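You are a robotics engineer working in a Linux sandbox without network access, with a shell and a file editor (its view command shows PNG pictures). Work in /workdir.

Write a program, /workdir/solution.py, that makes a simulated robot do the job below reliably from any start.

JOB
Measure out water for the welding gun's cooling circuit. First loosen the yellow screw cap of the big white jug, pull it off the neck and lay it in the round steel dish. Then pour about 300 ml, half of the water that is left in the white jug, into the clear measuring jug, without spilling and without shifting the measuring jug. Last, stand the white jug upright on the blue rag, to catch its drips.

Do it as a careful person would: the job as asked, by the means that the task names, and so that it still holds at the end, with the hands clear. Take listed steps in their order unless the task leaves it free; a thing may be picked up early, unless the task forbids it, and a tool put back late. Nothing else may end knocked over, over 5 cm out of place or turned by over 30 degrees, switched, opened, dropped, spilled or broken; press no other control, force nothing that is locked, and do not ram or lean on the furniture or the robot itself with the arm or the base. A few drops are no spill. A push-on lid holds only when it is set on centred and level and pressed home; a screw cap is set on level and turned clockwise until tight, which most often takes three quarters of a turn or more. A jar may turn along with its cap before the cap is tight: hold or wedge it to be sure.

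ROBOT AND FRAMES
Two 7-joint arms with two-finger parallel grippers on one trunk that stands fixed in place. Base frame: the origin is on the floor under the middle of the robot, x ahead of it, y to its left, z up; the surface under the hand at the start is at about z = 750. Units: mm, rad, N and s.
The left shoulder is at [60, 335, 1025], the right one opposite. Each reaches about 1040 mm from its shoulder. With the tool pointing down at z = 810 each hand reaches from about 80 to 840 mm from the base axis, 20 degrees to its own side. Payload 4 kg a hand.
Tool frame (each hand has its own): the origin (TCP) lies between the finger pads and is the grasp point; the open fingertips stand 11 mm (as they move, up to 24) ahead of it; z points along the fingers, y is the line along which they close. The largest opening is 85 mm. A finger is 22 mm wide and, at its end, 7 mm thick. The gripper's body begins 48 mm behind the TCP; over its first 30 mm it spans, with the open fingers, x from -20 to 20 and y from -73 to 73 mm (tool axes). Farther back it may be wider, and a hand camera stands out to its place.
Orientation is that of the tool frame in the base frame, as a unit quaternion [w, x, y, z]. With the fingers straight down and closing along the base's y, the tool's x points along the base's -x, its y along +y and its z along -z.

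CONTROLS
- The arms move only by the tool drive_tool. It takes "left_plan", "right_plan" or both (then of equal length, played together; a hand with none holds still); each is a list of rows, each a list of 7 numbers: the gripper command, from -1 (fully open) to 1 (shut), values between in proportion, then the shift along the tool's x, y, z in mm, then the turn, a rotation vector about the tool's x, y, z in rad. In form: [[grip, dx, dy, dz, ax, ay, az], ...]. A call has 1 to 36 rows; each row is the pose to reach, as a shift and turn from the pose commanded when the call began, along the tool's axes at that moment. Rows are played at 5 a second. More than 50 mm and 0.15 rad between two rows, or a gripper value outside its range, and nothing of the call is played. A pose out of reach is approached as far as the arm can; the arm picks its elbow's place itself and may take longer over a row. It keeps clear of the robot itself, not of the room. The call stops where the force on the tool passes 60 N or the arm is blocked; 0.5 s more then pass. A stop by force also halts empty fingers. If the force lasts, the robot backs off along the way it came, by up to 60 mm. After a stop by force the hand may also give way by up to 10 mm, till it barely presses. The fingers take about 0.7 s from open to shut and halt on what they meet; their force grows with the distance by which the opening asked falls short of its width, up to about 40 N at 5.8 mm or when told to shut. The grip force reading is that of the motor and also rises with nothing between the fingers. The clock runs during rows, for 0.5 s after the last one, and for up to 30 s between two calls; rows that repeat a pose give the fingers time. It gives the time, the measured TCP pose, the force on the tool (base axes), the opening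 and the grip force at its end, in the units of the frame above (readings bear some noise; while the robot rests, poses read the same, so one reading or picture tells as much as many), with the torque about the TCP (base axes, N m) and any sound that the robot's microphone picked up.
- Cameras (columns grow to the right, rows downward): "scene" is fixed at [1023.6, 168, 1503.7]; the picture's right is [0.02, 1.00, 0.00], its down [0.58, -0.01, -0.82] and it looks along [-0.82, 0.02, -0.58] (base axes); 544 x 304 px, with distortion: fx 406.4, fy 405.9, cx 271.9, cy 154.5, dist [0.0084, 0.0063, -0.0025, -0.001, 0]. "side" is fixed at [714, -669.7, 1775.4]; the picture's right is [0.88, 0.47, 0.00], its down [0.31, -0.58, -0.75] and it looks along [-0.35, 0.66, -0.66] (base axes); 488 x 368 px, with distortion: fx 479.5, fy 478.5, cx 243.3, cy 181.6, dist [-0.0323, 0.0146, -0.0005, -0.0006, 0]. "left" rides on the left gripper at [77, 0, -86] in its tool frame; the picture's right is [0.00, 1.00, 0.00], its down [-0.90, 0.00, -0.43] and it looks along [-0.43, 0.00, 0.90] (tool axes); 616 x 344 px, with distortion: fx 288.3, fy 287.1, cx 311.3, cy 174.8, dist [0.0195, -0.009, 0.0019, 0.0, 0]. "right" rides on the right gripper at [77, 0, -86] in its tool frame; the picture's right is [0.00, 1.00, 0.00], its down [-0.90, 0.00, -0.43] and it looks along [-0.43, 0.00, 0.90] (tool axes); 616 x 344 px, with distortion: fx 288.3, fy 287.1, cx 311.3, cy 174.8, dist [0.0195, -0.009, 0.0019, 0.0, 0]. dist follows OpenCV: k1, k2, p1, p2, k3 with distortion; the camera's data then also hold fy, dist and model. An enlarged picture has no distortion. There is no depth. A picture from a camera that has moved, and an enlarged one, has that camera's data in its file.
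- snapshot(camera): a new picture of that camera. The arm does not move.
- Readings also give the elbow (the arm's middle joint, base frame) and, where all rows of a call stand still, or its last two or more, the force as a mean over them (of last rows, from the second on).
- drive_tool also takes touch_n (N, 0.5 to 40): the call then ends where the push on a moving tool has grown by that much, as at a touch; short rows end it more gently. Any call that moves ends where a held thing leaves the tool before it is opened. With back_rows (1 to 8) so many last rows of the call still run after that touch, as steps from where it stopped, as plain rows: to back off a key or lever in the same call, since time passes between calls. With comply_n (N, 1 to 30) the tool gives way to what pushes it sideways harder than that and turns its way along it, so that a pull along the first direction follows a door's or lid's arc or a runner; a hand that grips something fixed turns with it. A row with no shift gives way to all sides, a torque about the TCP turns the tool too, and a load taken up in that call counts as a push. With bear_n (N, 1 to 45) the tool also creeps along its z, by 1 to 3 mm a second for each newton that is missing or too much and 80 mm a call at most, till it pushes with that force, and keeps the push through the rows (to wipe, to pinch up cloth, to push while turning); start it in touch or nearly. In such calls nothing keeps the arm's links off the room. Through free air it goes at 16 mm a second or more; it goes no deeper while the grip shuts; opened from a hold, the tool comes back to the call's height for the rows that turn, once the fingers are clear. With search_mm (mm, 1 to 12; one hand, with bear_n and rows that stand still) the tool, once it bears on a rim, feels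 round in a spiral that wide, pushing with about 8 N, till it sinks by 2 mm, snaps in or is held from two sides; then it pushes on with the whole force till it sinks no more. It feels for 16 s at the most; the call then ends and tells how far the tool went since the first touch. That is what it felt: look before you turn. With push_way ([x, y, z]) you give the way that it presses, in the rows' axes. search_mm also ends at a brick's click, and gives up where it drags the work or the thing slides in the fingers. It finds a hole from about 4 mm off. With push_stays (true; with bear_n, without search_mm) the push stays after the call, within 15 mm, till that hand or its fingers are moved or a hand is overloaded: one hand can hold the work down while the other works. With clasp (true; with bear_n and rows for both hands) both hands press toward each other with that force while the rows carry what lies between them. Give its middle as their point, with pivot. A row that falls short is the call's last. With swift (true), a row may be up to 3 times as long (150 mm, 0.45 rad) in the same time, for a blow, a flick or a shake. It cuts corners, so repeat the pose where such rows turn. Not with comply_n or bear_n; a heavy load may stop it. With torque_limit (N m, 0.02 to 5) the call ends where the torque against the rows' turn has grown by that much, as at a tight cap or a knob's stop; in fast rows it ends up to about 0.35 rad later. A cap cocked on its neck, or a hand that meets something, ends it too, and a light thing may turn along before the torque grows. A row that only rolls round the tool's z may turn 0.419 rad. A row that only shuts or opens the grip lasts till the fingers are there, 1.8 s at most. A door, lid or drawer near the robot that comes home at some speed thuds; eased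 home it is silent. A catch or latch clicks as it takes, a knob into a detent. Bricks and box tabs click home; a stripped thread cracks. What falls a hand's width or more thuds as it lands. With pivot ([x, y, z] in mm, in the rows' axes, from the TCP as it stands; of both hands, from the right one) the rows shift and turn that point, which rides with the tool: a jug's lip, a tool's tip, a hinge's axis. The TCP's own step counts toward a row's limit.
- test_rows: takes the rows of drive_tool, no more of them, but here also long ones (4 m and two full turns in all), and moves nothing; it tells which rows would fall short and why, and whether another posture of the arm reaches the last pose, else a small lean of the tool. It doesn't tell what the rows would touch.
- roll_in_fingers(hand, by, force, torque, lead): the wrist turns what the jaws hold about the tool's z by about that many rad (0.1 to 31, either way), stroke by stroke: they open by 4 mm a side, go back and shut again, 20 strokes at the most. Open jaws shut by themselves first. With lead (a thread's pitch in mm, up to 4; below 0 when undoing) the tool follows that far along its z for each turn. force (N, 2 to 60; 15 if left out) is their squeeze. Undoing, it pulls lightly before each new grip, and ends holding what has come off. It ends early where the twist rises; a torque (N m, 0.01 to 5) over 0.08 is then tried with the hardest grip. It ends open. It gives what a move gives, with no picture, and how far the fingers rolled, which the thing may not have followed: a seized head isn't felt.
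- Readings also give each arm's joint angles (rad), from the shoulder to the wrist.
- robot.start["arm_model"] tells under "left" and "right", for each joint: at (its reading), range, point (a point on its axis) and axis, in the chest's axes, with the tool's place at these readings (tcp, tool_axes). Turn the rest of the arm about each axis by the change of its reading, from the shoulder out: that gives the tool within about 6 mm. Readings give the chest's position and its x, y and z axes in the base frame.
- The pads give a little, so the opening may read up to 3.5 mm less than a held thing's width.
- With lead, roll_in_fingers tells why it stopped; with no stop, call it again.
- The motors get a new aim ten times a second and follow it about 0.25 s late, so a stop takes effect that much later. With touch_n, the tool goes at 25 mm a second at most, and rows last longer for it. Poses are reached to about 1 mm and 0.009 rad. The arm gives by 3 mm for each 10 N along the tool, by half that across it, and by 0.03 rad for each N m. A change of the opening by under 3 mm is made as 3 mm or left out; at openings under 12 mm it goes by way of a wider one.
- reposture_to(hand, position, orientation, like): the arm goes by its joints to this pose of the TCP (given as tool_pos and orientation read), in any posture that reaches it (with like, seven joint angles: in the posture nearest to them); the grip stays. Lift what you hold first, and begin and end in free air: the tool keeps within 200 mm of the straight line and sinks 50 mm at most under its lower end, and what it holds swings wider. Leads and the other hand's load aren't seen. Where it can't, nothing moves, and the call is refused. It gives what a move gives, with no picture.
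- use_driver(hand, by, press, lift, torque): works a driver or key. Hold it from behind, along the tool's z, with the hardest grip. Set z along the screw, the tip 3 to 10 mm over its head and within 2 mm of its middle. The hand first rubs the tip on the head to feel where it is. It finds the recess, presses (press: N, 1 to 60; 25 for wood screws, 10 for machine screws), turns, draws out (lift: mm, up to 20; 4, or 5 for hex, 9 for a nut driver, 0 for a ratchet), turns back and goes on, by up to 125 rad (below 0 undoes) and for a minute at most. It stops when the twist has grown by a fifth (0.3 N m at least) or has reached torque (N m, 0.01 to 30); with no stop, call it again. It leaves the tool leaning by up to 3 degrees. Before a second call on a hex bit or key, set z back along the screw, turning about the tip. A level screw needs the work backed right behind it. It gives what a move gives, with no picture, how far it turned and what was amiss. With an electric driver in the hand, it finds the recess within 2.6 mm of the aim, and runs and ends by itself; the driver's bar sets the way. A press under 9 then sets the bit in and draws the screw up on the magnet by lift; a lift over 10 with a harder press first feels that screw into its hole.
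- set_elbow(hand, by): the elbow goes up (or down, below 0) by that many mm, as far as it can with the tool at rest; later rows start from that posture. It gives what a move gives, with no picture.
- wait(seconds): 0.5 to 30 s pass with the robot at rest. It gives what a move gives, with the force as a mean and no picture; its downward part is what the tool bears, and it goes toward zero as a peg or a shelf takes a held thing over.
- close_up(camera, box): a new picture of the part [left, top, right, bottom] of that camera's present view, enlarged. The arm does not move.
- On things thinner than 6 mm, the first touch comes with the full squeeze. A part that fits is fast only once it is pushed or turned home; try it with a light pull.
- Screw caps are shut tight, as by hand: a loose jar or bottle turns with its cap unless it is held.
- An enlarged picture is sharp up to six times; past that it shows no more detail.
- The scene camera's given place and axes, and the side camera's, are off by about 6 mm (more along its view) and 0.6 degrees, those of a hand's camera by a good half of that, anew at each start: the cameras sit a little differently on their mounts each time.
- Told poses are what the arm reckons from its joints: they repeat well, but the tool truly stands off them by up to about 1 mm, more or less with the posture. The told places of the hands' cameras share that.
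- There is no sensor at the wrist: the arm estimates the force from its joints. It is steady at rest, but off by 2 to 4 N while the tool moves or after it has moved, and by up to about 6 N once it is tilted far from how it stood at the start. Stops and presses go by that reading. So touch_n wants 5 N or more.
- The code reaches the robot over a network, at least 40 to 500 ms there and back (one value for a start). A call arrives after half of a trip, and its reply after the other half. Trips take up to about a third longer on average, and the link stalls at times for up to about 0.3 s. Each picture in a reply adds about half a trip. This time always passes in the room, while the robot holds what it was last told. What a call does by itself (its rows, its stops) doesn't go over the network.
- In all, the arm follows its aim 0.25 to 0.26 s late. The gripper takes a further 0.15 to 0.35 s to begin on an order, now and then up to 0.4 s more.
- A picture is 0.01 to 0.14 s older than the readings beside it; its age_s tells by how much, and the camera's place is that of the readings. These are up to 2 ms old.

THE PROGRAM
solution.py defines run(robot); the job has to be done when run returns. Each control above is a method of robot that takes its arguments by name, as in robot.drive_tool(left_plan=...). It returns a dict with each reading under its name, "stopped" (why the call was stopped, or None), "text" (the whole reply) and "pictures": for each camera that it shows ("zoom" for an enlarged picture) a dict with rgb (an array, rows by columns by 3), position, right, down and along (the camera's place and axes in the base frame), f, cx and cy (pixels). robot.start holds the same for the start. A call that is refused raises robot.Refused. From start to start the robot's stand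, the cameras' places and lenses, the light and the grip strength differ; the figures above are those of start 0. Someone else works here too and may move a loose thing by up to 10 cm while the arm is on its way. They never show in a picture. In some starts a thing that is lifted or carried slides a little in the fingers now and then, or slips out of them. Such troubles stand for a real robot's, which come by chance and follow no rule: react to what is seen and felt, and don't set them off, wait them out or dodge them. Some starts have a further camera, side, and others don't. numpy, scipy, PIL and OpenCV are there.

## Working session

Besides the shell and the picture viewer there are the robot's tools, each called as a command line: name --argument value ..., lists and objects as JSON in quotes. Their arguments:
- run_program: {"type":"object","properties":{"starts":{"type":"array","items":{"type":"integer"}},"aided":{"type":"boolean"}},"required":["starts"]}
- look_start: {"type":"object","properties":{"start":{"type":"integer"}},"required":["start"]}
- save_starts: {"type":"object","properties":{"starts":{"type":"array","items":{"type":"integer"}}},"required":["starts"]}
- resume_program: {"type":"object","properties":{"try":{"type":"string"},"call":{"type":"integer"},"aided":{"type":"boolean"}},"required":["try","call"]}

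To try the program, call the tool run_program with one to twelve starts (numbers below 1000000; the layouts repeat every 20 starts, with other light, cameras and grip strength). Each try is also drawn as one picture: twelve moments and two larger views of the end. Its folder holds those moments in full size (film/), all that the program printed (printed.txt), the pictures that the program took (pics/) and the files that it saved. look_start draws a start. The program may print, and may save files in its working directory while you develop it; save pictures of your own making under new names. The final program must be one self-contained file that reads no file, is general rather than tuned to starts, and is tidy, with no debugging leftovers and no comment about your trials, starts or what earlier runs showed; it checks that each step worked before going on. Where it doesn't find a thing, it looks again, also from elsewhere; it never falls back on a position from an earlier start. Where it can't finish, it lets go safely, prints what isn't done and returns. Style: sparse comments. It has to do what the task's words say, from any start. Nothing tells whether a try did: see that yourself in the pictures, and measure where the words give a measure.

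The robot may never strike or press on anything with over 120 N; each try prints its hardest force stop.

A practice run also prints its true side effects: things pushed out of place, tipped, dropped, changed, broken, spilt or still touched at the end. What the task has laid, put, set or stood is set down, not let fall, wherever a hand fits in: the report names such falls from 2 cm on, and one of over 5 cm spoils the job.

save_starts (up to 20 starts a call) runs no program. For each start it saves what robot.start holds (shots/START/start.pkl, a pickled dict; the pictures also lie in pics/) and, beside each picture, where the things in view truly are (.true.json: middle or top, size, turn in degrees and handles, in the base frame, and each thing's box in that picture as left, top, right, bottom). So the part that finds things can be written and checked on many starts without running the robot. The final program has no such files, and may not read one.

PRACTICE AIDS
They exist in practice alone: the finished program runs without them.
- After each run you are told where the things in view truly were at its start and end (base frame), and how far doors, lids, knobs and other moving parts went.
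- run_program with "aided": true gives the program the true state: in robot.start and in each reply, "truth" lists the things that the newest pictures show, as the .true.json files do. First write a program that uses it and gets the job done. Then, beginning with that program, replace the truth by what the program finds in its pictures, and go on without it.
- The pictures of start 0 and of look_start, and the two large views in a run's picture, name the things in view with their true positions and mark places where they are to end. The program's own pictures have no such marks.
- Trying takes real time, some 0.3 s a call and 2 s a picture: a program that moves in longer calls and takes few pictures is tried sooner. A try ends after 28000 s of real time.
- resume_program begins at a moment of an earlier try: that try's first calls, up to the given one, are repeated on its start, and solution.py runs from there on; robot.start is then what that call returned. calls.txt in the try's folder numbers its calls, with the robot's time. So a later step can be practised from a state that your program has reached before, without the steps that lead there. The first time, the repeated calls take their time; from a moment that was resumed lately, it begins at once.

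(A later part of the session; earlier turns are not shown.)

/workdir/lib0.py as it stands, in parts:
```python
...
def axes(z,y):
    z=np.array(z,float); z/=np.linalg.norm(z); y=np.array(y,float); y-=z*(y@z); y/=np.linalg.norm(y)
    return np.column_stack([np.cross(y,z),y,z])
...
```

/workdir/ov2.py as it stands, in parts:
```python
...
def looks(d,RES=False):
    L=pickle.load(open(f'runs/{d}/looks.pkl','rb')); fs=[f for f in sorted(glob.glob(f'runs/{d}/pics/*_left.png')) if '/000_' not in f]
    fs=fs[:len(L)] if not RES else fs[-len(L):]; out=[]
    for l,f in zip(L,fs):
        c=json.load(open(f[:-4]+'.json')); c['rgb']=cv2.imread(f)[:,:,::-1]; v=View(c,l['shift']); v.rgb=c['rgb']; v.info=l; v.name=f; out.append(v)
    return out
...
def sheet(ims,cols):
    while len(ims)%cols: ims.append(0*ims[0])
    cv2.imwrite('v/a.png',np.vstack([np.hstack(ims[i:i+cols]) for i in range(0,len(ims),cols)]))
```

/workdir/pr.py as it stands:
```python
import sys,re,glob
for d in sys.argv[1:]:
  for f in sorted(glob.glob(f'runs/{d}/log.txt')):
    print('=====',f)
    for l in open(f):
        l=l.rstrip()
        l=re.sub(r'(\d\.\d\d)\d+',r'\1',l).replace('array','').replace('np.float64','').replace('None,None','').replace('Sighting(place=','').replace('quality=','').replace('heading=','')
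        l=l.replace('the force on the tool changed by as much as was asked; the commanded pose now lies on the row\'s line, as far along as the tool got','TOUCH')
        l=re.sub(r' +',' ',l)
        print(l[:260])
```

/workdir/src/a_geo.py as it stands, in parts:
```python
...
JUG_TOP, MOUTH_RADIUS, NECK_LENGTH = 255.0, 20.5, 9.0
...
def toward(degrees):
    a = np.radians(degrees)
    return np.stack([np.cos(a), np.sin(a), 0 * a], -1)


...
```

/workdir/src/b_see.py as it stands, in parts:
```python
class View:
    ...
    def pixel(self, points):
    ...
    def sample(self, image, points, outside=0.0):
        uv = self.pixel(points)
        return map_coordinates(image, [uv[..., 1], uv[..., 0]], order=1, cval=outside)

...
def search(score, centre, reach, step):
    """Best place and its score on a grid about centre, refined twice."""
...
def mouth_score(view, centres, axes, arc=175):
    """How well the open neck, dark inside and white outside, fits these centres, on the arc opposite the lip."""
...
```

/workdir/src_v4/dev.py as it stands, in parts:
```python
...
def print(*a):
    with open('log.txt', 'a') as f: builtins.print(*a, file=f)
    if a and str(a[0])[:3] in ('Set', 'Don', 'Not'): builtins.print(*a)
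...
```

run_program --starts '[20,21,22]' --aided true

```text
start 20: the program ran to its end; ended at 236 s after 129 calls; force stops 0; side effects: none; picture: runs/029_start20/film.png
truly, at the start (base frame, mm): deionised water jug middle [450.0, 150.0, 884.0], turned -90.0 degrees; measuring jug middle [445.0, 430.0, 822.0], turned 0.0 degrees; shop rag middle [413.0, -92.0, 753.0], its own corners [[316.0, 2.0, 753.0], [317.0, -183.0, 753.0], [503.0, -183.0, 755.0], [503.0, 2.0, 753.0]], 100% lying open; lid middle [450.0, 150.0, 1010.0], turned -90.0 degrees
truly, at the end (base frame, mm): deionised water jug middle [407.0, -79.0, 888.0], turned -2.0 degrees; measuring jug middle [445.0, 430.0, 822.0], turned 0.0 degrees; shop rag middle [411.0, -93.0, 753.0], its own corners [[316.0, 2.0, 753.0], [315.0, -183.0, 753.0], [501.0, -185.0, 755.0], [502.0, 0.0, 753.0]], 100% lying open; marker pen middle [568.0, -90.0, 759.0], turned -95.0 degrees; worn electrode cap middle [630.0, -75.0, 761.0], turned -90.0 degrees; worn electrode cap middle [650.0, -30.0, 761.0], turned -90.0 degrees; clamp switch middle [441.0, -480.0, 839.0], turned to 0.0 degrees (shut 0.0, open 60.0); worn electrode cap middle [630.0, 15.0, 761.0], turned -90.0 degrees; blue reset button middle [355.0, -480.0, 834.0], slid to -0.0 (shut 0.0, open 4.0); reinforcing bracket middle [610.0, 92.0, 775.0], turned -83.0 degrees; weld switch middle [441.0, -555.0, 839.0], turned to 0.0 degrees (shut 0.0, open 60.0); zero count button middle [355.0, -555.0, 834.0], slid to -0.0 (shut 0.0, open 4.0); reinforcing bracket middle [606.0, 164.0, 775.0], turned -88.0 degrees; program dial middle [441.0, -630.0, 839.0], turned to 0.0 degrees (shut 0.0, open 90.0)
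truly, parts that move: clamp switch turns from 0 (shut) to 60 (open) degrees: 0 at the start, 0 to 0 on the way, 0 at the end; blue reset button slides from 0 (shut) to 4 (open) mm: -0 at the start, -0 to -0 on the way, -0 at the end; weld switch turns from 0 (shut) to 60 (open) degrees: 0 at the start, 0 to 0 on the way, 0 at the end; zero count button slides from 0 (shut) to 4 (open) mm: -0 at the start, -0 to -0 on the way, -0 at the end; yellow toggle lever turns from 0 (shut) to 60 (open) degrees: -0.1 at the start, -0.1 to -0.1 on the way, -0.1 at the end; blue air valve turns from 0 (shut) to 90 (open) degrees: 0 at the start, 0 to 0 on the way, 0 at the end; program dial turns from 0 (shut) to 90 (open) degrees: 0 at the start, 0 to 0 on the way, 0 at the end
Done, with about 299 ml in the measuring jug.

start 21: the program ran to its end; ended at 317 s after 150 calls; force stops 0; side effects: none; picture: runs/029_start21/film.png
truly, at the start (base frame, mm): deionised water jug middle [450.0, 100.0, 884.0], turned -90.0 degrees; measuring jug middle [445.0, 380.0, 822.0], turned 0.0 degrees; shop rag middle [413.0, -142.0, 753.0], its own corners [[316.0, -48.0, 753.0], [317.0, -233.0, 753.0], [503.0, -233.0, 755.0], [503.0, -48.0, 753.0]], 100% lying open; lid middle [450.0, 100.0, 1010.0], turned -90.0 degrees; marker pen middle [568.0, -140.0, 759.0], turned -95.0 degrees
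truly, at the end (base frame, mm): deionised water jug middle [414.0, -144.0, 888.0], turned 2.0 degrees; measuring jug middle [445.0, 380.0, 822.0], turned 0.0 degrees; shop rag middle [410.0, -143.0, 753.0], its own corners [[316.0, -46.0, 753.0], [312.0, -232.0, 753.0], [498.0, -237.0, 755.0], [502.0, -51.0, 753.0]], 100% lying open; marker pen middle [568.0, -140.0, 759.0], turned -95.0 degrees; worn electrode cap middle [630.0, -125.0, 761.0], turned -90.0 degrees; worn electrode cap middle [650.0, -80.0, 761.0], turned -90.0 degrees; clamp switch middle [441.0, -530.0, 839.0], turned to 0.0 degrees (shut 0.0, open 60.0); worn electrode cap middle [630.0, -35.0, 761.0], turned -90.0 degrees; blue reset button middle [355.0, -530.0, 834.0], slid to -0.0 (shut 0.0, open 4.0); reinforcing bracket middle [610.0, 42.0, 775.0], turned -83.0 degrees; weld switch middle [441.0, -605.0, 839.0], turned to 0.0 degrees (shut 0.0, open 60.0); zero count button middle [355.0, -605.0, 834.0], slid to -0.0 (shut 0.0, open 4.0); reinforcing bracket middle [606.0, 114.0, 775.0], turned -88.0 degrees; program dial middle [441.0, -680.0, 839.0], turned to 0.0 degrees (shut 0.0, open 90.0)
truly, parts that move: clamp switch turns from 0 (shut) to 60 (open) degrees: 0 at the start, 0 to 0 on the way, 0 at the end; blue reset button slides from 0 (shut) to 4 (open) mm: -0 at the start, -0 to -0 on the way, -0 at the end; green cooling water valve turns from 0 (shut) to 90 (open) degrees: 0 at the start, 0 to 0 on the way, 0 at the end; blue air valve turns from 0 (shut) to 90 (open) degrees: 0 at the start, 0 to 0 on the way, 0 at the end; weld switch turns from 0 (shut) to 60 (open) degrees: 0 at the start, 0 to 0 on the way, 0 at the end; zero count button slides from 0 (shut) to 4 (open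) mm: -0 at the start, -0 to -0 on the way, -0 at the end; program dial turns from 0 (shut) to 90 (open) degrees: 0 at the start, 0 to 0 on the way, 0 at the end
Setback: the white jug has slipped in the fingers
Done, with about 297 ml in the measuring jug.

start 22: the program ran to its end; ended at 369 s after 232 calls; force stops 0; side effects: none; picture: runs/029_start22/film.png
truly, at the start (base frame, mm): deionised water jug middle [400.0, 100.0, 884.0], turned -90.0 degrees; measuring jug middle [395.0, 380.0, 822.0], turned 0.0 degrees; shop rag middle [363.0, -142.0, 753.0], its own corners [[266.0, -48.0, 753.0], [267.0, -233.0, 753.0], [453.0, -233.0, 755.0], [453.0, -48.0, 753.0]], 100% lying open; lid middle [400.0, 100.0, 1010.0], turned -90.0 degrees; reinforcing bracket middle [560.0, 42.0, 775.0], turned -83.0 degrees; marker pen middle [518.0, -140.0, 759.0], turned -95.0 degrees; worn electrode cap middle [580.0, -35.0, 761.0], turned -90.0 degrees; reinforcing bracket middle [556.0, 114.0, 775.0], turned -88.0 degrees; worn electrode cap middle [580.0, -125.0, 761.0], turned -90.0 degrees; worn electrode cap middle [600.0, -80.0, 761.0], turned -90.0 degrees; reinforcing bracket middle [556.0, 258.0, 775.0], turned -86.0 degrees; blue bracket tray middle [560.0, 150.0, 759.0], turned -90.0 degrees
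truly, at the end (base frame, mm): deionised water jug middle [357.0, -123.0, 888.0], turned -3.0 degrees; measuring jug middle [395.0, 380.0, 822.0], turned 0.0 degrees; shop rag middle [363.0, -142.0, 753.0], its own corners [[266.0, -48.0, 753.0], [267.0, -233.0, 753.0], [453.0, -234.0, 755.0], [453.0, -48.0, 753.0]], 100% lying open; marker pen middle [518.0, -140.0, 759.0], turned -95.0 degrees; worn electrode cap middle [580.0, -125.0, 761.0], turned -90.0 degrees; worn electrode cap middle [600.0, -80.0, 761.0], turned -90.0 degrees; worn electrode cap middle [580.0, -35.0, 761.0], turned -90.0 degrees; clamp switch middle [391.0, -530.0, 839.0], turned to 0.0 degrees (shut 0.0, open 60.0); blue reset button middle [305.0, -530.0, 834.0], slid to -0.0 (shut 0.0, open 4.0); reinforcing bracket middle [560.0, 42.0, 775.0], turned -83.0 degrees; weld switch middle [391.0, -605.0, 839.0], turned to 0.0 degrees (shut 0.0, open 60.0); zero count button middle [305.0, -605.0, 834.0], slid to -0.0 (shut 0.0, open 4.0); reinforcing bracket middle [556.0, 114.0, 775.0], turned -88.0 degrees; program dial middle [391.0, -680.0, 839.0], turned to 0.0 degrees (shut 0.0, open 90.0)
truly, parts that move: clamp switch turns from 0 (shut) to 60 (open) degrees: 0 at the start, 0 to 0 on the way, 0 at the end; blue reset button slides from 0 (shut) to 4 (open) mm: -0 at the start, -0 to -0 on the way, -0 at the end; green cooling water valve turns from 0 (shut) to 90 (open) degrees: 0 at the start, 0 to 0 on the way, 0 at the end; blue air valve turns from 0 (shut) to 90 (open) degrees: 0 at the start, 0 to 0 on the way, 0 at the end; yellow toggle lever turns from 0 (shut) to 60 (open) degrees: -0.1 at the start, -0.1 to -0.1 on the way, -0.1 at the end; weld switch turns from 0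 (shut) to 60 (open) degrees: 0 at the start, 0 to 0 on the way, 0 at the end; zero count button slides from 0 (shut) to 4 (open) mm: -0 at the start, -0 to -0 on the way, -0 at the end; program dial turns from 0 (shut) to 90 (open) degrees: 0 at the start, 0 to 0 on the way, 0 at the end
Done, with about 276 ml in the measuring jug.
```

```bash
cd /workdir; python3 pr.py 029_start22 | sed 's/| w.*//' | grep -vE '^ T' | cut -c1-150 | awk '/over cup/{f=1} f' | grep -vE 'mouth|strips' | head -120
```

```text
161.5 over cup [0.39, 0.86, -0.95, 1.38, -1.36, -0.27, 0.10] 
168.2 spot measuring jug ([376. , 384.3, 750. ]), 0.59, 0.0) 
171.5 gauge [ 0.7 -2. -0.3] 0.79 bar [-69.1 -3. 161. ] 
171.5 gauge [-2. -0.3 4. ] 0.79 bar [-67. -3. 156.9] 
174.5 cup from the side [379.3 385. 750. ] 0.58 
174.5 floor [378.3 383.3 750. ] rim [[379.3 385. 894. ]] 0.45 
177.2 tilt 99.1 kept 1000 level 0 rate 0.0 target 300 missing 300 rim 0.46 [] 
178.8 tilt 100.3 kept 930 level 0 rate 0.0 target 300 missing 300 rim 0.44 [] 
180.4 tilt 101.8 kept 860 level 0 rate 0.0 target 300 missing 300 rim 0.45 [] 
182.1 tilt 102.9 kept 790 level 0 rate 0.0 target 300 missing 300 rim 0.45 [] 
183.8 tilt 103.6 kept 750 level 0 rate 0.0 target 300 missing 300 rim 0.45 [] 
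185.4 tilt 104.3 kept 710 level 0 rate 0.0 target 300 missing 300 rim 0.45 [] 
187.0 tilt 105.1 kept 670 level 0 rate 0.0 target 300 missing 300 rim 0.44 [] 
188.6 tilt 105.8 kept 630 level 0 rate 0.0 target 300 missing 300 rim 0.44 [] 
190.2 tilt 106.7 kept 590 level 0 rate 0.0 target 300 missing 300 rim 0.45 [] 
191.8 tilt 107.6 kept 550 level 0 rate 0.0 target 300 missing 300 rim 0.44 [] 
193.5 tilt 108.3 kept 510 level 0 rate 0.0 target 300 missing 300 rim 0.44 [] 
195.1 tilt 109.7 kept 470 level 0 rate 0.0 target 300 missing 300 rim 0.38 [] 
196.7 tilt 110.9 kept 430 level 20 rate 3.6 target 300 missing 275 rim 0.38 [] 
198.5 tilt 112.1 kept 390 level 70 rate 14.0 target 300 missing 210 rim 0.39 [] 
200.9 tilt 114.4 kept 350 level 131 rate 23.2 target 290 missing 122 rim 0.36 [558.] 
202.6 tilt 115.6 kept 310 level 173 rate 25.8 target 292 missing 77 rim 0.36 [579.] 
209.3 spot measuring jug ([376. , 381.7, 750. ]), 0.42, 0.0) 
212.4 gauge [-0.7 0.7 -1. ] 0.81 bar [-66.6 -3. 158. ] 
212.4 gauge [0. 0. 0.] 0.81 bar [-66.6 -3. 158. ] 
215.2 cup from the side [376.3 386.7 750. ] 0.43 
215.2 floor [378.2 386.7 750. ] rim [[376.3 386.7 894. ]] 0.46 
218.3 tilt 102.1 kept 827 level 235 rate 0.0 target 292 missing 57 rim 0.44 [579.] 
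220.1 tilt 102.6 kept 801 level 234 rate 0.0 target 292 missing 58 rim 0.46 [579.] 
221.7 tilt 103.2 kept 772 level 234 rate 0.0 target 292 missing 58 rim 0.45 [579.] 
224.1 tilt 103.8 kept 743 level 234 rate 0.0 target 292 missing 58 rim 0.45 [579.] 
225.8 tilt 104.3 kept 714 level 234 rate 0.0 target 292 missing 58 rim 0.45 [579.] 
227.3 tilt 104.8 kept 685 level 234 rate 0.0 target 292 missing 58 rim 0.45 [579.] 
229.0 tilt 105.3 kept 656 level 233 rate 0.0 target 292 missing 59 rim 0.45 [579.] 
230.6 tilt 106.1 kept 627 level 232 rate 0.0 target 292 missing 60 rim 0.46 [579.] 
232.2 tilt 106.2 kept 597 level 235 rate 0.1 target 292 missing 57 rim 0.45 [579.] 
233.9 tilt 107.1 kept 569 level 233 rate 0.2 target 292 missing 59 rim 0.44 [579.] 
235.4 tilt 108.0 kept 539 level 234 rate 0.2 target 292 missing 58 rim 0.45 [579.] 
237.1 tilt 108.5 kept 510 level 235 rate 0.1 target 292 missing 57 rim 0.44 [579.] 
238.7 tilt 109.1 kept 482 level 235 rate 0.4 target 292 missing 56 rim 0.45 [579.] 
240.3 tilt 110.2 kept 454 level 234 rate 0.0 target 292 missing 58 rim 0.46 [579.] 
242.0 tilt 110.9 kept 425 level 234 rate 0.0 target 292 missing 58 rim 0.44 [579.] 
243.6 tilt 112.3 kept 396 level 233 rate 0.0 target 292 missing 59 rim 0.45 [579.] 
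245.2 tilt 113.3 kept 366 level 234 rate 0.0 target 292 missing 58 rim 0.45 [579.] 
246.9 tilt 114.6 kept 337 level 251 rate 3.2 target 292 missing 37 rim 0.44 [579.] 
248.5 tilt 115.1 kept 319 level 251 rate 4.3 target 292 missing 35 rim 0.43 [579.] 
250.2 tilt 116.7 kept 301 level 257 rate 4.2 target 292 missing 29 rim 0.40 [579.] 
257.5 spot measuring jug ([376.3, 385. , 750. ]), 0.44, 0.0) 
260.7 gauge [ 0.7 -0.7 0. ] 0.74 bar [-67. -3. 157.9] 
260.7 gauge [0. 0. 0.] 0.74 bar [-67. -3. 157.9] 
263.5 cup from the side [378.7 386.7 750. ] 0.43 
263.5 floor [378.3 386.3 750. ] rim [[378.7 386.7 894. ]] 0.44 
266.9 tilt 103.4 kept 743 level 264 rate 0.0 target 292 missing 29 rim 0.43 [579.] 
268.5 tilt 103.9 kept 728 level 262 rate 0.0 target 292 missing 30 rim 0.43 [579.] 
270.1 tilt 104.4 kept 714 level 262 rate 0.0 target 292 missing 30 rim 0.44 [579.] 
271.9 tilt 104.8 kept 699 level 261 rate 0.0 target 292 missing 31 rim 0.44 [579.] 
273.5 tilt 105.0 kept 683 level 261 rate 0.0 target 292 missing 31 rim 0.45 [579.] 
275.2 tilt 105.0 kept 668 level 262 rate 0.0 target 292 missing 30 rim 0.43 [579.] 
276.8 tilt 105.0 kept 653 level 260 rate 0.0 target 292 missing 32 rim 0.44 [579.] 
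279.3 tilt 106.0 kept 637 level 261 rate 0.0 target 292 missing 31 rim 0.44 [579.] 
280.9 tilt 106.0 kept 622 level 262 rate 0.1 target 292 missing 30 rim 0.44 [579.] 
282.6 tilt 106.0 kept 607 level 262 rate 0.4 target 292 missing 29 rim 0.44 [579.] 
284.1 tilt 106.6 kept 593 level 261 rate 0.0 target 292 missing 31 rim 0.46 [579.] 
285.8 tilt 107.1 kept 577 level 262 rate 0.0 target 292 missing 30 rim 0.45 [579.] 
287.4 tilt 107.1 kept 563 level 262 rate 0.1 target 292 missing 30 rim 0.44 [579.] 
289.2 tilt 107.6 kept 548 level 264 rate 0.4 target 292 missing 28 rim 0.44 [579.] 
290.9 tilt 107.8 kept 534 level 262 rate 0.1 target 292 missing 30 rim 0.44 [579.] 
292.5 tilt 108.1 kept 519 level 261 rate 0.0 target 292 missing 31 rim 0.44 [579.] 
294.2 tilt 109.1 kept 504 level 262 rate 0.0 target 292 missing 30 rim 0.43 [579.] 
295.8 tilt 109.2 kept 489 level 261 rate 0.0 target 292 missing 31 rim 0.45 [579.] 
297.4 tilt 109.6 kept 474 level 261 rate 0.0 target 292 missing 31 rim 0.44 [579.] 
299.1 tilt 110.1 kept 458 level 262 rate 0.0 target 292 missing 30 rim 0.44 [579.] 
300.8 tilt 110.2 kept 443 level 261 rate 0.1 target 292 missing 31 rim 0.44 [579.] 
302.4 tilt 111.2 kept 428 level 261 rate 0.0 target 292 missing 31 rim 0.44 [579.] 
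304.1 tilt 111.1 kept 413 level 262 rate 0.0 target 292 missing 30 rim 0.44 [579.] 
305.8 tilt 112.2 kept 398 level 262 rate 0.3 target 292 missing 29 rim 0.44 [579.] 
307.4 tilt 112.7 kept 383 level 261 rate 0.0 target 292 missing 31 rim 0.44 [579.] 
309.2 tilt 113.1 kept 368 level 261 rate 0.0 target 292 missing 31 rim 0.43 [579.] 
311.0 tilt 114.0 kept 353 level 262 rate 0.0 target 292 missing 30 rim 0.44 [579.] 
312.6 tilt 114.6 kept 338 level 261 rate 0.1 target 292 missing 31 rim 0.45 [579.] 
314.3 tilt 114.9 kept 323 level 261 rate 0.0 target 292 missing 31 rim 0.44 [579.] 
316.0 tilt 116.1 kept 307 level 276 rate 2.5 target 292 missing 13 rim 0.44 [579.] 
325.7 before [-0.03, 0.56, -1.05, 1.71, -1.47, -0.09, 0.08] 
328.6 after [0.4, 0.37, -0.34, 1.72, -1.61, 0.24, 0.01] 
333.0 upright 
338.9 spot rag ([ 363.3, -136.7, 753. ]), 0.96, 0) 
346.2 spot rag ([ 361.7, -136.7, 753. ]), 0.53, 0) 
353.8 gauge [-3.3 3. 0. ] 0.99 bar [-64.6 -3.1 158.4] 
353.8 gauge [-0.3 0.3 0. ] 0.99 bar [-64.4 -3.1 158.4] 
 stop drive_tool 360.3 stopped in row 15 (right hand): TOUCH
360.3 down [ 361.5 -136.4 756.8] 
368.4 spot open jug ([ 357.9, -123. , 750. ]), (0.98), (178.5)) 
Done, with about 276 ml in the measuring jug.
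```

```bash
cd /workdir; python3 pr.py 029_start22 | sed 's/| w.*//' | cut -c1-190 | awk '/over cup/{f=1} f' | grep -E 'mouth \[|^ T' | awk '{t=($1=="T")?$2:$1} (t>190 && t<216) || (t>244 && t<266) || t>312' | head -70; for r in 029_start20 029_start21; do python3 pr.py $r | sed 's/| w.*//' | cut -c1-150 | grep -E 'tilt|poured|Setb' | tail -9; python3 pr.py $r | sed 's/| w.*//' | grep -E '^[0-9.]+ mouth' | tail -8; done
```

```text
 T 190.2 deion[512, 341, 1012]168.0,105 (mouth [400. 375. 981.] in hand [ -3. -0. 253.] err [-3. 1. -3.] [-3. -2. -2.] rot [ 1. 0. -0.])
190.2 mouth [-0.3 -1.7 0. ] 0.76 [-18. 33.3 0. ] 0.84 
 T 191.8 deion[512, 341, 1012]167.0,106 (mouth [400. 373. 979.] in hand [ -2. 2. 253.] err [-2. 3. -3.] [-4. -2. -2.] rot [-1. 0. -0.])
191.8 mouth [-0.7 -1.7 0. ] 0.75 [-16. 31. 0.] 0.77 
 T 193.5 deion[510, 341, 1014]167.0,107 (mouth [399. 376. 979.] in hand [ -2. -1. 254.] err [-2. 0. -2.] [-3. -2. -2.] rot [ 1. 0. -0.])
193.5 mouth [-0.3 -1.7 0. ] 0.73 [-16. 31. 0.] 0.75 
 T 195.1 deion[508, 342, 1014]166.0,108 (mouth [398. 375. 977.] in hand [ -3. 1. 254.] err [-3. 2. -2.] [-4. -2. -2.] rot [ 0. -0. -1.])
195.1 mouth [-0.3 -2. 0. ] 0.76 [-0.3 -2. 0. ] 0.76 
 T 196.7 deion[508, 342, 1015]167.0,109 (mouth [398. 374. 975.] in hand [ -2. 0. 253.] err [-2. 1. -3.] [-4. -2. -2.] rot [-0. 0. -0.])
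196.7 mouth [-0.7 -2.3 0. ] 0.68 [-2.7 27. 0. ] 0.70 
 T 198.5 deion[507, 343, 1016]165.0,110 (mouth [398. 375. 974.] in hand [ -3. -1. 253.] err [-3. 1. -3.] [-3. -2. -2.] rot [ 1. -0. -1.])
 T 198.5 deion[507, 342, 1017]165.0,111 (mouth [399. 374. 974.] in hand [ -2. 0. 253.] err [-2. 1. -3.] [-3. -1. -2.] rot [ 1. 0. -1.])
198.5 mouth [ 0.3 -2.3 0. ] 0.62 [-3. 27.3 0. ] 0.66 
 T 200.9 deion[505, 344, 1016]166.0,113 (mouth [398. 376. 969.] in hand [ -2. -1. 254.] err [-2. 1. -2.] [-3. -2. -2.] rot [ 1. 0. -1.])
200.9 mouth [-1. -3. 0.] 0.60 [15.7 34. 0. ] 0.78 
 T 202.6 deion[503, 343, 1019]165.0,114 (mouth [397. 374. 970.] in hand [ -2. 1. 253.] err [-2. 2. -3.] [-4. -2. -2.] rot [ 0. 0. -0.])
202.6 mouth [ 0. -2. 0.] 0.59 [14.7 37. 0. ] 0.77 
 T 204.2 deion[500, 345, 1021]164.0,116 (mouth [396. 376. 968.] in hand [ -2. -0. 253.] err [-2. 1. -3.] [-3. -2. -2.] rot [ 1. 0. -1.])
204.2 mouth [-1. -3.7 0. ] 0.46 [12.3 38.7 0. ] 0.77 
 T 207.0 deion[522, 337, 1006]-125.0,91 (mouth [ 410. 382. 1004.] in hand [ -2. -10. 253.] err [-2. -9. -3.] [ 2. -1. -4.] rot [ 6. 1. -3.])
 T 209.3 deion[521, 337, 1004]-117.0,90 (mouth [ 403. 365. 1004.] in hand [ -3. 7. 253.] err [-2. 8. -3.] [-6. -2. -0.] rot [-3. -0. 1.])
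 T 212.4 deion[522, 337, 1005]-124.0,91 (mouth [ 407. 373. 1003.] in hand [ -2. -2. 253.] err [-2. -0. -3.] [-2. -2. -3.] rot [ 1. 0. -1.])
 T 215.2 deion[521, 336, 1002]-66.0,88 (mouth [ 405. 369. 1006.] in hand [ -2. 1. 253.] err [-2. 2. -2.] [-4. -2. -2.] rot [-0. 0. -0.])
215.2 mouth [ 4. -3.7 0. ] 0.94 [ 4. -3.7 0. ] 0.94 
 T 245.2 deion[506, 342, 1016]167.0,112 (mouth [399. 375. 971.] in hand [ -2. -1. 253.] err [-1. -1. -2.] [-2. -1. -2.] rot [ 1. 0. -0.])
245.2 mouth [ 1.7 -0.3 0. ] 0.76 [ 1.7 -0.3 0. ] 0.76 
 T 246.9 deion[504, 343, 1017]165.0,113 (mouth [397. 373. 970.] in hand [ -3. 1. 253.] err [-2. 1. -2.] [-4. -2. -2.] rot [-0. 0. -0.])
246.9 mouth [ 0.3 -1.3 0. ] 0.72 [ 0.3 -1.3 0. ] 0.72 
248.5 mouth [ 1. -2. 0.] 0.68 [15. 38.7 0. ] 0.73 
 T 250.2 deion[502, 343, 1018]167.0,115 (mouth [397. 374. 967.] in hand [ -3. -1. 254.] err [-2. -0. -1.] [-3. -2. -2.] rot [ 1. -0. -0.])
250.2 mouth [ 1.7 -3. 0. ] 0.54 [13. 39. 0.] 0.68 
251.8 mouth [ 1.7 -2. 0. ] 0.53 [11.7 41.3 0. ] 0.75 
 T 255.2 deion[520, 335, 1002]-116.0,90 (mouth [ 402. 361. 1002.] in hand [ -3. 9. 253.] err [-2. 10. -2.] [-7. -2. -0.] rot [-4. -0. 2.])
 T 263.5 deion[521, 337, 1003]-66.0,88 (mouth [ 406. 373. 1007.] in hand [ -3. -0. 254.] err [-3. 1. -1.] [-3. -2. -2.] rot [ 0. -0. -1.])
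263.5 mouth [ 3. -2.7 0. ] 0.90 [ 3. -2.7 0. ] 0.90 
 T 312.6 deion[503, 344, 1017]165.0,113 (mouth [396. 374. 970.] in hand [ -2. 2. 254.] err [-2. 4. -1.] [-4. -2. -2.] rot [-1. -0. -0.])
312.6 mouth [ 0.3 -0.7 0. ] 0.73 [16.7 36.7 0. ] 0.79 
314.3 mouth [0.3 0.7 0. ] 0.68 [15.7 35.3 0. ] 0.85 
 T 316.0 deion[502, 344, 1017]165.0,114 (mouth [396. 375. 968.] in hand [ -2. 1. 253.] err [-2. 2. -2.] [-4. -2. -2.] rot [ 0. -0. -1.])
316.0 mouth [-0.3 -0.7 0. ] 0.67 [13.7 35. 0. ] 0.83 
 T 317.7 deion[500, 346, 1020]164.0,115 (mouth [394. 376. 969.] in hand [ -3. 1. 254.] err [-3. 2. -1.] [-4. -2. -2.] rot [-0. -0. -0.])
317.7 mouth [2. 0. 0.] 0.60 [14.7 37. 0. ] 0.88 
 T 320.3 deion[520, 338, 1004]-113.0,90 (mouth [ 403. 368. 1004.] in hand [ -3. 6. 254.] err [-3. 7. -2.] [-7. -2. -1.] rot [-3. -0. 1.])
 T 323.7 deion[528, 172, 1062]-32.0,69 (mouth [ 423. 213. 1106.] in hand [ -3. 2. 254.] err [-3. 3. -1.] [-4. -2. -2.] rot [-0. -0. -0.])
 T 333.0 deion[361, -138, 1107]-12.0,4 (mouth [ 361. -146. 1228.] in hand [ -0. 1. 254.] err [-0. 2. -1.] [-4. -1. -2.] rot [-0. 1. -0.])
 T 341.3 deion[362, -131, 1051]-2.0,4 (mouth [ 364. -139. 1172.] in hand [ -1. 1. 254.] err [-1. 2. -1.] [-4. -1. -2.] rot [-0. 0. -0.])
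 T 343.4 deion[362, -132, 956]-2.0,4 (mouth [ 366. -139. 1077.] in hand [ -3. 1. 254.] err [-3. 2. -1.] [-3. -2. -2.] rot [ 0. -0. -0.])
 T 356.4 deion[358, -130, 944]-3.0,3 (mouth [ 358. -136. 1065.] in hand [ -1. 2. 253.] err [ 3. -0. -2.] [-3. -0. -3.] rot [-0. 1. -0.])
 T 360.3 deion[358, -130, 889]-3.0,3 (mouth [ 358. -136. 1010.] in hand [ -1. 2. 253.] err [ 3. -0. -2.] [-3. -0. -3.] rot [-0. 1. -0.])
 T 362.4 deion[357, -123, 888]-3.0,0
181.2 tilt 112.3 kept 392 level 32 rate 12.1 target 300 missing 255 rim 0.36 [] 
182.5 tilt 113.3 kept 363 level 62 rate 14.9 target 300 missing 221 rim 0.35 [] 
183.6 tilt 114.9 kept 332 level 87 rate 14.3 target 300 missing 197 rim 0.37 [] 
185.6 tilt 116.0 kept 301 level 147 rate 26.3 target 285 missing 102 rim 0.35 [539.] 
186.7 tilt 118.9 kept 263 level 185 rate 29.5 target 283 missing 60 rim 0.38 [527.] 
187.8 tilt 120.1 kept 233 level 212 rate 30.2 target 284 missing 34 rim 0.35 [538.] 
188.9 tilt 121.6 kept 216 level 233 rate 25.9 target 283 missing 21 rim 0.38 [528.] 
190.1 tilt 122.4 kept 202 level 279 rate 27.1 target 284 missing -25 rim 0.37 [565.] 
192.4 poured 298.95 of 284.38 
181.2 mouth [-2. 16. 0.] 0.87 [-1. 19. 0.] 0.89 
182.5 mouth [-2. 16. 0.] 0.79 [-0.7 19.7 0. ] 0.86 
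183.6 mouth [-1.7 16. 0. ] 0.71 [-1.3 20. 0. ] 0.78 
185.6 mouth [-1.3 16. 0. ] 0.72 [-0.3 19.7 0. ] 0.82 
186.7 mouth [-0.3 16. 0. ] 0.59 [-0.7 20. 0. ] 0.71 
187.8 mouth [ 1. 16. 0.] 0.56 [ 1.7 20.3 0. ] 0.69 
188.9 mouth [-1.7 16. 0. ] 0.56 [-0.7 18.7 0. ] 0.64 
190.1 mouth [ 1. 16. 0.] 0.42 [ 0.3 20.3 0. ] 0.59 
249.8 tilt 117.6 kept 283 level 256 rate 30.5 target 300 missing 2 rim 0.39 [627.] 
252.4 poured 244.40 of 300.43 
256.8 tilt 114.3 kept 336 level 264 rate 0.0 target 300 missing 37 rim 0.41 [627.] 
258.4 tilt 115.4 kept 317 level 265 rate 0.0 target 300 missing 36 rim 0.44 [627.] 
259.9 tilt 116.6 kept 299 level 267 rate 1.0 target 300 missing 32 rim 0.44 [627.] 
261.6 tilt 117.4 kept 283 level 273 rate 1.9 target 300 missing 25 rim 0.40 [627.] 
263.2 tilt 117.8 kept 269 level 280 rate 3.3 target 300 missing 16 rim 0.43 [627.] 
264.8 tilt 118.7 kept 255 level 291 rate 4.8 target 300 missing 3 rim 0.40 [627.] 
268.1 poured 296.87 of 300.43 
248.2 mouth [-0.7 -1. 0. ] 0.73 [-0.7 -1. 0. ] 0.73 
249.8 mouth [-0.3 0. 0. ] 0.73 [-0.3 0. 0. ] 0.73 
256.8 mouth [-0.7 -0.7 0. ] 0.87 [-0.7 -0.7 0. ] 0.87 
258.4 mouth [-0.7 11.7 0. ] 0.90 [-0.7 11.7 0. ] 0.90 
259.9 mouth [-0.3 11.3 0. ] 0.88 [-0.3 11.3 0. ] 0.88 
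261.6 mouth [ 0.7 12.3 0. ] 0.81 [ 0.7 12.3 0. ] 0.81 
263.2 mouth [ 0.7 12.3 0. ] 0.83 [ 0.7 12.3 0. ] 0.83 
264.8 mouth [ 0.3 12.7 0. ] 0.79 [ 0.3 12.7 0. ] 0.79 
```

```bash
cd /workdir; cat t14.py; cat t10.py; cat ov2.py | head -50; ls runs/029_start22/pics | head -5;  ls runs/029_start22/pics | wc -l
```

```text
from ov2 import *
def LOG(*a): pass
d=sys.argv[1]
for v in looks(d):
    p,R=v.info['right']; bar,g=v.info['hold']; A=R@g.T; o=p-A@bar
    tilt=np.degrees(np.arccos(A[2,2]))
    if tilt<109: continue
    f=lambda reach: search(lambda P: mouth_score(v,o+P@A.T,A,90),JUG_TOP*Z,reach,3.0)
    a,b=f((15,42,0)),f((6,9,0))
    print(v.info['clock'],round(tilt),a[0]-JUG_TOP*Z,round(a[1],2),b[0]-JUG_TOP*Z,round(b[1],2))
from ov2 import *
d=sys.argv[1]; t0=float(sys.argv[2]); t1=float(sys.argv[3]) if len(sys.argv)>3 else 1e9
ims=[]
for v in looks(d):
    if t0<v.info['clock']<t1:
        im=cv2.resize(v.rgb[20:335,235:385,::-1],None,fx=2,fy=2,interpolation=cv2.INTER_CUBIC)[::-1,::-1].copy(); im=cv2.convertScaleAbs(im,alpha=1.3)
        cv2.putText(im,'%.1f'%v.info['clock'],(4,16),0,.6,(0,255,0),2); ims.append(im)
sheet(ims[:12],6)
import json,sys,glob,pickle
exec(open('src/a_geo.py').read()+open('src/b_see.py').read())
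np.set_printoptions(precision=1,suppress=True,linewidth=200)
def DBG(h,s): print('     ',h,(100*s).astype(int),end=' ')
def looks(d,RES=False):
    L=pickle.load(open(f'runs/{d}/looks.pkl','rb')); fs=[f for f in sorted(glob.glob(f'runs/{d}/pics/*_left.png')) if '/000_' not in f]
    fs=fs[:len(L)] if not RES else fs[-len(L):]; out=[]
    for l,f in zip(L,fs):
        c=json.load(open(f[:-4]+'.json')); c['rgb']=cv2.imread(f)[:,:,::-1]; v=View(c,l['shift']); v.rgb=c['rgb']; v.info=l; v.name=f; out.append(v)
    return out
def truth(v,name):
    return next((t for t in v.info['truth'] or [] if t['name'].startswith(name)),None)
def draw(v,rings,sc=1.3):
    im=cv2.resize(v.rgb[:,:,::-1],None,fx=sc,fy=sc,interpolation=cv2.INTER_CUBIC)
    for c,r,A,col in rings:
        for p in v.pixel(c+r*toward(np.arange(0,360,15))@A.T): cv2.circle(im,tuple(((p+.5)*sc).astype(int)),1,col,-1)
    cv2.putText(im,'%s %.1f'%(v.name[-12:-9],v.info['clock']),(4,16),0,.5,(0,255,0)); return im
def sheet(ims,cols):
    while len(ims)%cols: ims.append(0*ims[0])
    cv2.imwrite('v/a.png',np.vstack([np.hstack(ims[i:i+cols]) for i in range(0,len(ims),cols)]))
000_left.json
000_left.png
000_right.json
000_right.png
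000_scene.json
194
```

```bash
cd /workdir; cat > t15.py <<'E'
from ov2 import *
def LOG(*a): pass
ims=[]
for spec in sys.argv[1:]:
  d,t0,t1=spec.split(':'); t0=float(t0); t1=float(t1)
  for v in looks(d):
    if not t0<v.info['clock']<t1: continue
    p,R=v.info['right']; bar,g=v.info['hold']; A=R@g.T; o=p-A@bar
    f=lambda reach: search(lambda P: mouth_score(v,o+P@A.T,A,90),JUG_TOP*Z,reach,3.0)
    a,b=f((15,42,0)),f((6,12,0))
    sc=3
    im=cv2.resize(v.rgb[:,:,::-1],None,fx=sc,fy=sc,interpolation=cv2.INTER_CUBIC)
    for c,col in ((a[0],(0,0,255)),(b[0],(0,255,0))):
        for q in v.pixel(o+A@c+MOUTH_RADIUS*toward(np.arange(90,271,15))@A.T): cv2.circle(im,tuple(((q+.5)*sc).astype(int)),1,col,-1)
    im=im[130*sc:300*sc,240*sc:380*sc][::-1,::-1].copy()
    cv2.putText(im,'%.1f %.2f %.2f'%(v.info['clock'],b[1],a[1]),(4,16),0,.6,(0,255,0),2); ims.append(im)
sheet(ims[:6],3)
E
python3 t15.py 029_start22:198:205 029_start20:186:189
```

```text
(no output)
```

View /workdir/v/a.png

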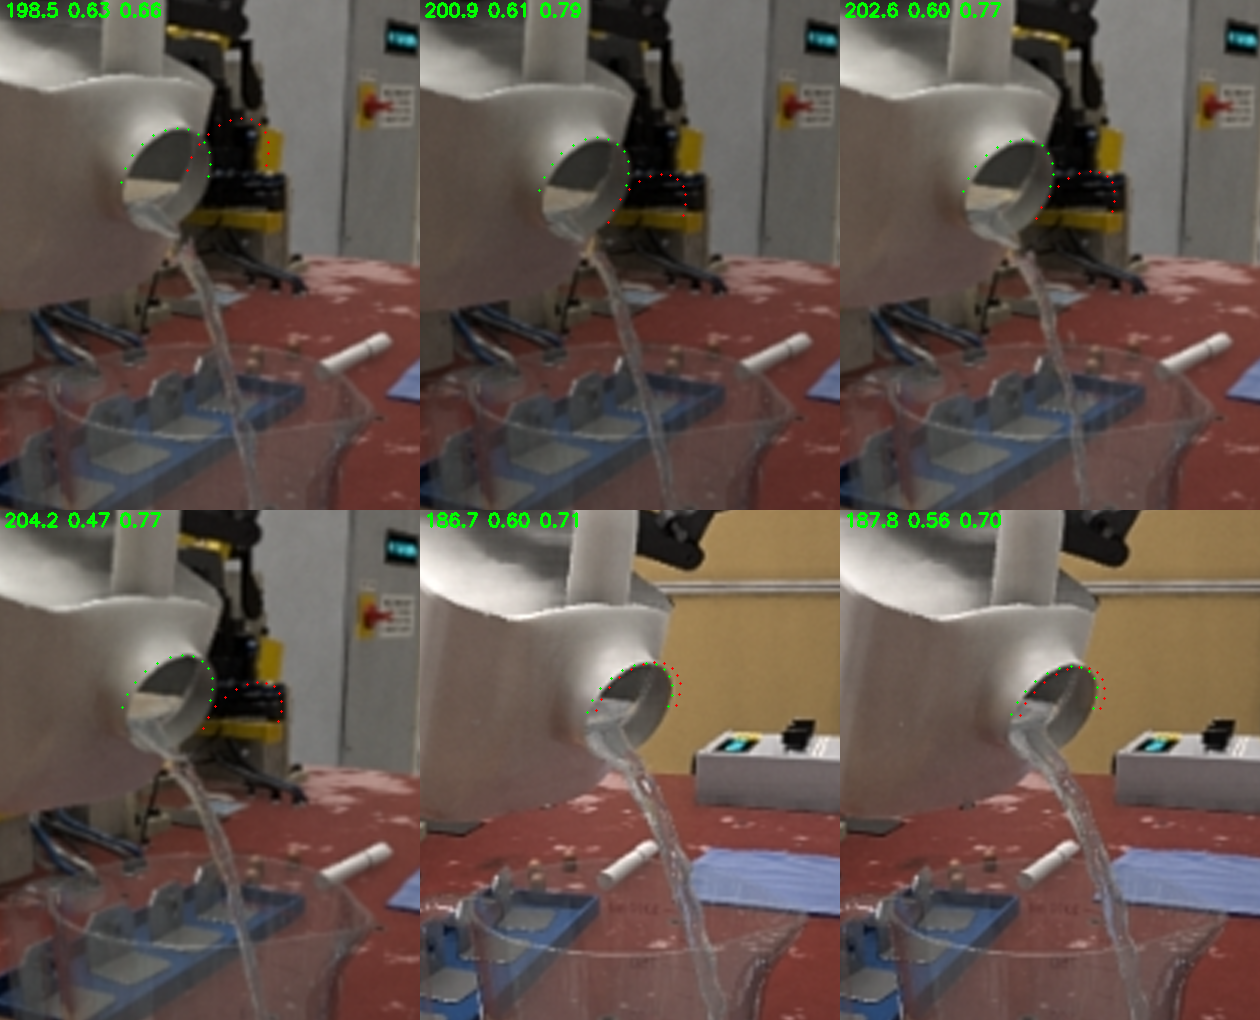

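```bash
cd /workdir; cat > t16.py <<'E'
from ov2 import *
def LOG(*a): pass
old=mouth_score
def new(view, centres, axes, arc=175):
    out = toward(np.arange(180 - arc, 181 + arc, 10)) @ axes.T
    far = out @ (centres.mean(0) - view.place) > 0
    middles = centres[:, None] - NECK_LENGTH * far[:, None] * axes[:, 2]
    core, inner, outer = (view.sample(view.light, middles + (MOUTH_RADIUS + gap) * out, 1.0) for gap in (-9, -2, 2))
    grey = abs(view.sample(view.red, middles + (MOUTH_RADIUS - 6) * out, 1.0)) < 0.1
    dark = np.maximum(core, inner)
    white = np.minimum(outer / view.light.mean(), 1)
    return np.tanh(10 * (outer - dark) / (outer + dark)).mean(1) * grey.mean(1) * white.mean(1)
for d in sys.argv[1:]:
  print(d); n=0
  for v in looks(d):
    p,R=v.info['right']; bar,g=v.info['hold']; A=R@g.T; o=p-A@bar
    tilt=np.degrees(np.arccos(A[2,2]))
    if tilt<88.5: continue
    n+=1
    if tilt<113 and n%5!=1: continue
    s='%.1f %.0f m%.0f'%(v.info['clock'],tilt,v.light.mean())
    for fn in (old,new):
        f=lambda reach: search(lambda P: fn(v,o+P@A.T,A,90),JUG_TOP*Z,reach,3.0)
        a,b=f((15,42,0)),f((6,12,0))
        s+=' | %3.0f %.2f  %3.0f %3.0f %.2f'%(b[0][1],b[1],a[0][0],a[0][1],a[1])
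    print(s)
E
python3 t16.py 029_start22 029_start20 029_start21 022_start7; ls runs/*/looks.pkl | tr '\n' ' '
```

```text
029_start22
174.5 90 m80 |  -4 0.90    4  -4 0.90 |  -4 0.86    4  -4 0.86
183.8 104 m76 |  -3 0.84    1  -3 0.84 |  -3 0.82    1  -3 0.82
191.8 108 m71 |  -2 0.75  -16  31 0.77 |  -2 0.73   -1  -2 0.73
200.9 114 m67 |  -3 0.61   16  34 0.79 |  -3 0.58   -1  -3 0.58
202.6 116 m76 |  -2 0.60   15  37 0.77 |  -2 0.56  -15  27 0.52
204.2 118 m76 |  -4 0.47   12  39 0.77 |  -4 0.44  -13  18 0.52
215.2 90 m79 |  -4 0.95    4  -4 0.95 |  -4 0.92    4  -4 0.92
225.8 104 m77 |  -3 0.77  -15  37 0.73 |  -1 0.76    0  -1 0.76
233.9 107 m77 |  -1 0.77    0  -1 0.77 |  -1 0.76    0  -1 0.76
242.0 111 m65 |  -1 0.74   -3  30 0.71 |  -1 0.71    0  -1 0.71
245.2 113 m72 |  -0 0.77    2  -0 0.77 |  -0 0.75    2  -0 0.75
246.9 115 m69 |  -1 0.72    0  -1 0.72 |  -1 0.70    0  -1 0.70
248.5 115 m69 |  -2 0.68   15  39 0.73 |  -2 0.65    1  -2 0.65
250.2 117 m72 |  -3 0.54   13  39 0.69 |  -3 0.52    2  -3 0.52
251.8 117 m77 |  -2 0.53   12  41 0.76 |  -2 0.51    2  -2 0.51
266.9 103 m69 |  -0 0.74  -13  34 0.87 |  -1 0.71  -13  34 0.78
275.2 105 m71 |  -0 0.81   -1  -0 0.81 |  -0 0.80   -1  -0 0.80
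284.1 107 m76 |  -2 0.74  -17  31 0.85 |  -2 0.71  -17  31 0.79
292.5 108 m74 |  -2 0.75  -12  32 0.82 |  -2 0.72    0  -2 0.72
300.8 110 m74 |  -0 0.69    0  -0 0.69 |  -0 0.67    0  -0 0.67
309.2 113 m74 |  -0 0.78    1  -0 0.78 |  -0 0.74    1  -0 0.74
311.0 114 m69 |  -1 0.69   17  36 0.80 |  -1 0.64    0  -1 0.64
312.6 115 m73 |  -1 0.73   17  37 0.80 |  -1 0.69    0  -1 0.69
314.3 115 m71 |   1 0.68   16  35 0.86 |   1 0.64    0   1 0.64
316.0 116 m73 |  -1 0.67   14  35 0.84 |  -1 0.63   -0  -1 0.63
317.7 117 m74 |   0 0.61   15  37 0.89 |  -1 0.57    2  -1 0.57
029_start20
160.1 90 m86 |  16 0.88   -5  17 0.92 |  16 0.88   -5  17 0.92
167.2 103 m81 |  16 0.90   -3  17 0.93 |  16 0.90   -3  17 0.93
173.2 106 m84 |  16 0.91   -2  18 0.93 |  16 0.91   -2  18 0.93
178.9 110 m80 |  16 0.81   -1  19 0.89 |  16 0.81   -1  19 0.89
182.5 113 m75 |  16 0.79   -1  20 0.87 |  16 0.78   -1  20 0.87
183.6 115 m72 |  16 0.72   -1  20 0.78 |  10 0.36   -1  20 0.78
185.6 116 m75 |  16 0.72   -0  20 0.83 |  16 0.71   -0  20 0.82
186.7 119 m82 |  16 0.60   -1  20 0.71 |  16 0.58   -1  20 0.71
187.8 120 m77 |  16 0.56    2  20 0.70 |  16 0.55    2  20 0.70
188.9 122 m81 |  16 0.56   -1  19 0.65 |  16 0.55   -1  19 0.64
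190.1 122 m77 |  16 0.43    0  20 0.60 |  16 0.42    0  20 0.59
192.4 92 m84 |  15 0.61   -5  25 0.82 | -11 0.31   -5  25 0.82
029_start21
221.2 90 m67 |  -1 0.94   -2  -1 0.94 |  -1 0.91   -2  -1 0.91
230.2 103 m69 |  -1 0.81   -1  -1 0.81 |  -1 0.80   -1  -1 0.80
238.1 108 m69 |   0 0.88   -1   0 0.88 |   0 0.87   -1   0 0.87
246.7 114 m63 |  -0 0.73   -1  -0 0.73 |  -0 0.72   -1  -0 0.72
248.2 116 m66 |  -1 0.74   -1  -1 0.74 |  -1 0.72   -1  -1 0.72
249.8 118 m65 |   0 0.73   -0   0 0.73 |   0 0.72   -0   0 0.72
256.8 114 m66 |  -1 0.88   -1  -1 0.88 |  -1 0.86   -1  -1 0.86
258.4 115 m64 |  12 0.90   -1  12 0.90 |  12 0.89   -1  12 0.89
259.9 117 m71 |  11 0.88   -0  11 0.88 |  11 0.87   -0  11 0.87
261.6 117 m66 |  12 0.82    1  12 0.82 |  13 0.81    1  13 0.81
263.2 118 m74 |  12 0.84    1  12 0.84 |  12 0.83    1  12 0.83
264.8 119 m64 |  13 0.80    0  13 0.80 |  13 0.79    0  13 0.79
268.1 92 m66 |   6 0.95   -2   6 0.95 |   6 0.93   -2   6 0.93
022_start7
165.7 90 m87 |  -1 0.90    1  -1 0.90 |   4 0.92   -2   4 0.92
172.9 104 m82 |   1 0.91   -1   1 0.91 |   1 0.89   -1   1 0.89
179.2 106 m82 |   1 0.90   -1   1 0.90 |   1 0.89   -1   1 0.89
185.7 111 m80 |   6 0.81    0   6 0.81 |   6 0.80    0   6 0.80
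189.7 113 m77 |   6 0.75    0   6 0.75 |   6 0.74    0   6 0.74
191.1 116 m86 |   6 0.72    1   6 0.72 |   6 0.72    1   6 0.72
192.3 118 m82 |   5 0.62   14  25 0.74 |   5 0.62   14  25 0.73
196.8 92 m89 |   1 0.85    1   1 0.85 |   1 0.85    1   1 0.85
206.8 103 m86 |   1 0.88    1   1 0.88 |   1 0.86    1   1 0.86
214.0 107 m83 |   6 0.88    1   6 0.88 |   6 0.87    1   6 0.87
220.2 111 m83 |   1 0.90    1   1 0.90 |   1 0.88    0   1 0.88
222.8 114 m82 |   1 0.86    1   1 0.86 |   1 0.85    1   1 0.85
224.2 115 m84 |  16 0.94    1  17 0.96 |  16 0.94    1  17 0.96
225.5 117 m76 |  16 0.84    1  18 0.92 |  16 0.83    1  18 0.92
230.0 92 m92 |  16 0.86   -1  17 0.96 |  16 0.86   -1  17 0.96
242.2 105 m77 |   3 0.81    0   3 0.81 |   3 0.80    0   3 0.80
248.6 108 m79 |   5 0.91    1   5 0.91 |   5 0.90    1   5 0.90
254.8 113 m82 |   5 0.92    2   5 0.92 |   5 0.90    2   5 0.90
256.0 113 m77 |   6 0.87    2   6 0.87 |   6 0.86    2   6 0.86
257.3 115 m85 |   5 0.77    2   5 0.77 |   5 0.76    2   5 0.76
258.5 117 m82 |   5 0.70    2   5 0.70 |   5 0.69    2   5 0.69
259.8 118 m86 |   5 0.65    3   5 0.65 |   5 0.63    3   5 0.63
261.2 119 m80 |   4 0.63    2   4 0.63 |   4 0.62    2   4 0.62
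262.4 120 m81 |   3 0.69    1   3 0.69 |   4 0.68    1   4 0.68
runs/013_start2/looks.pkl runs/013_start3/looks.pkl runs/014_start3/looks.pkl runs/015_start4/looks.pkl runs/015_start5/looks.pkl runs/015_start6/looks.pkl runs/015_start7/looks.pkl runs/015_start8/looks.pkl runs/015_start9/looks.pkl runs/016_start5/looks.pkl runs/016_start9/looks.pkl runs/017_start10/looks.pkl runs/017_start11/looks.pkl runs/017_start12/looks.pkl runs/017_start13/looks.pkl runs/017_start14/looks.pkl runs/017_start15/looks.pkl runs/017_start16/looks.pkl runs/017_start17/looks.pkl runs/017_start18/looks.pkl runs/017_start19/looks.pkl runs/017_start9/looks.pkl runs/018_start4/looks.pkl runs/022_start7/looks.pkl runs/026_start12/looks.pkl runs/026_start17/looks.pkl runs/026_start9/looks.pkl runs/027_start0/looks.pkl runs/027_start1/looks.pkl runs/027_start2/looks.pkl runs/028_start1/looks.pkl runs/029_start20/looks.pkl runs/029_start21/looks.pkl runs/029_start22/looks.pkl 
```

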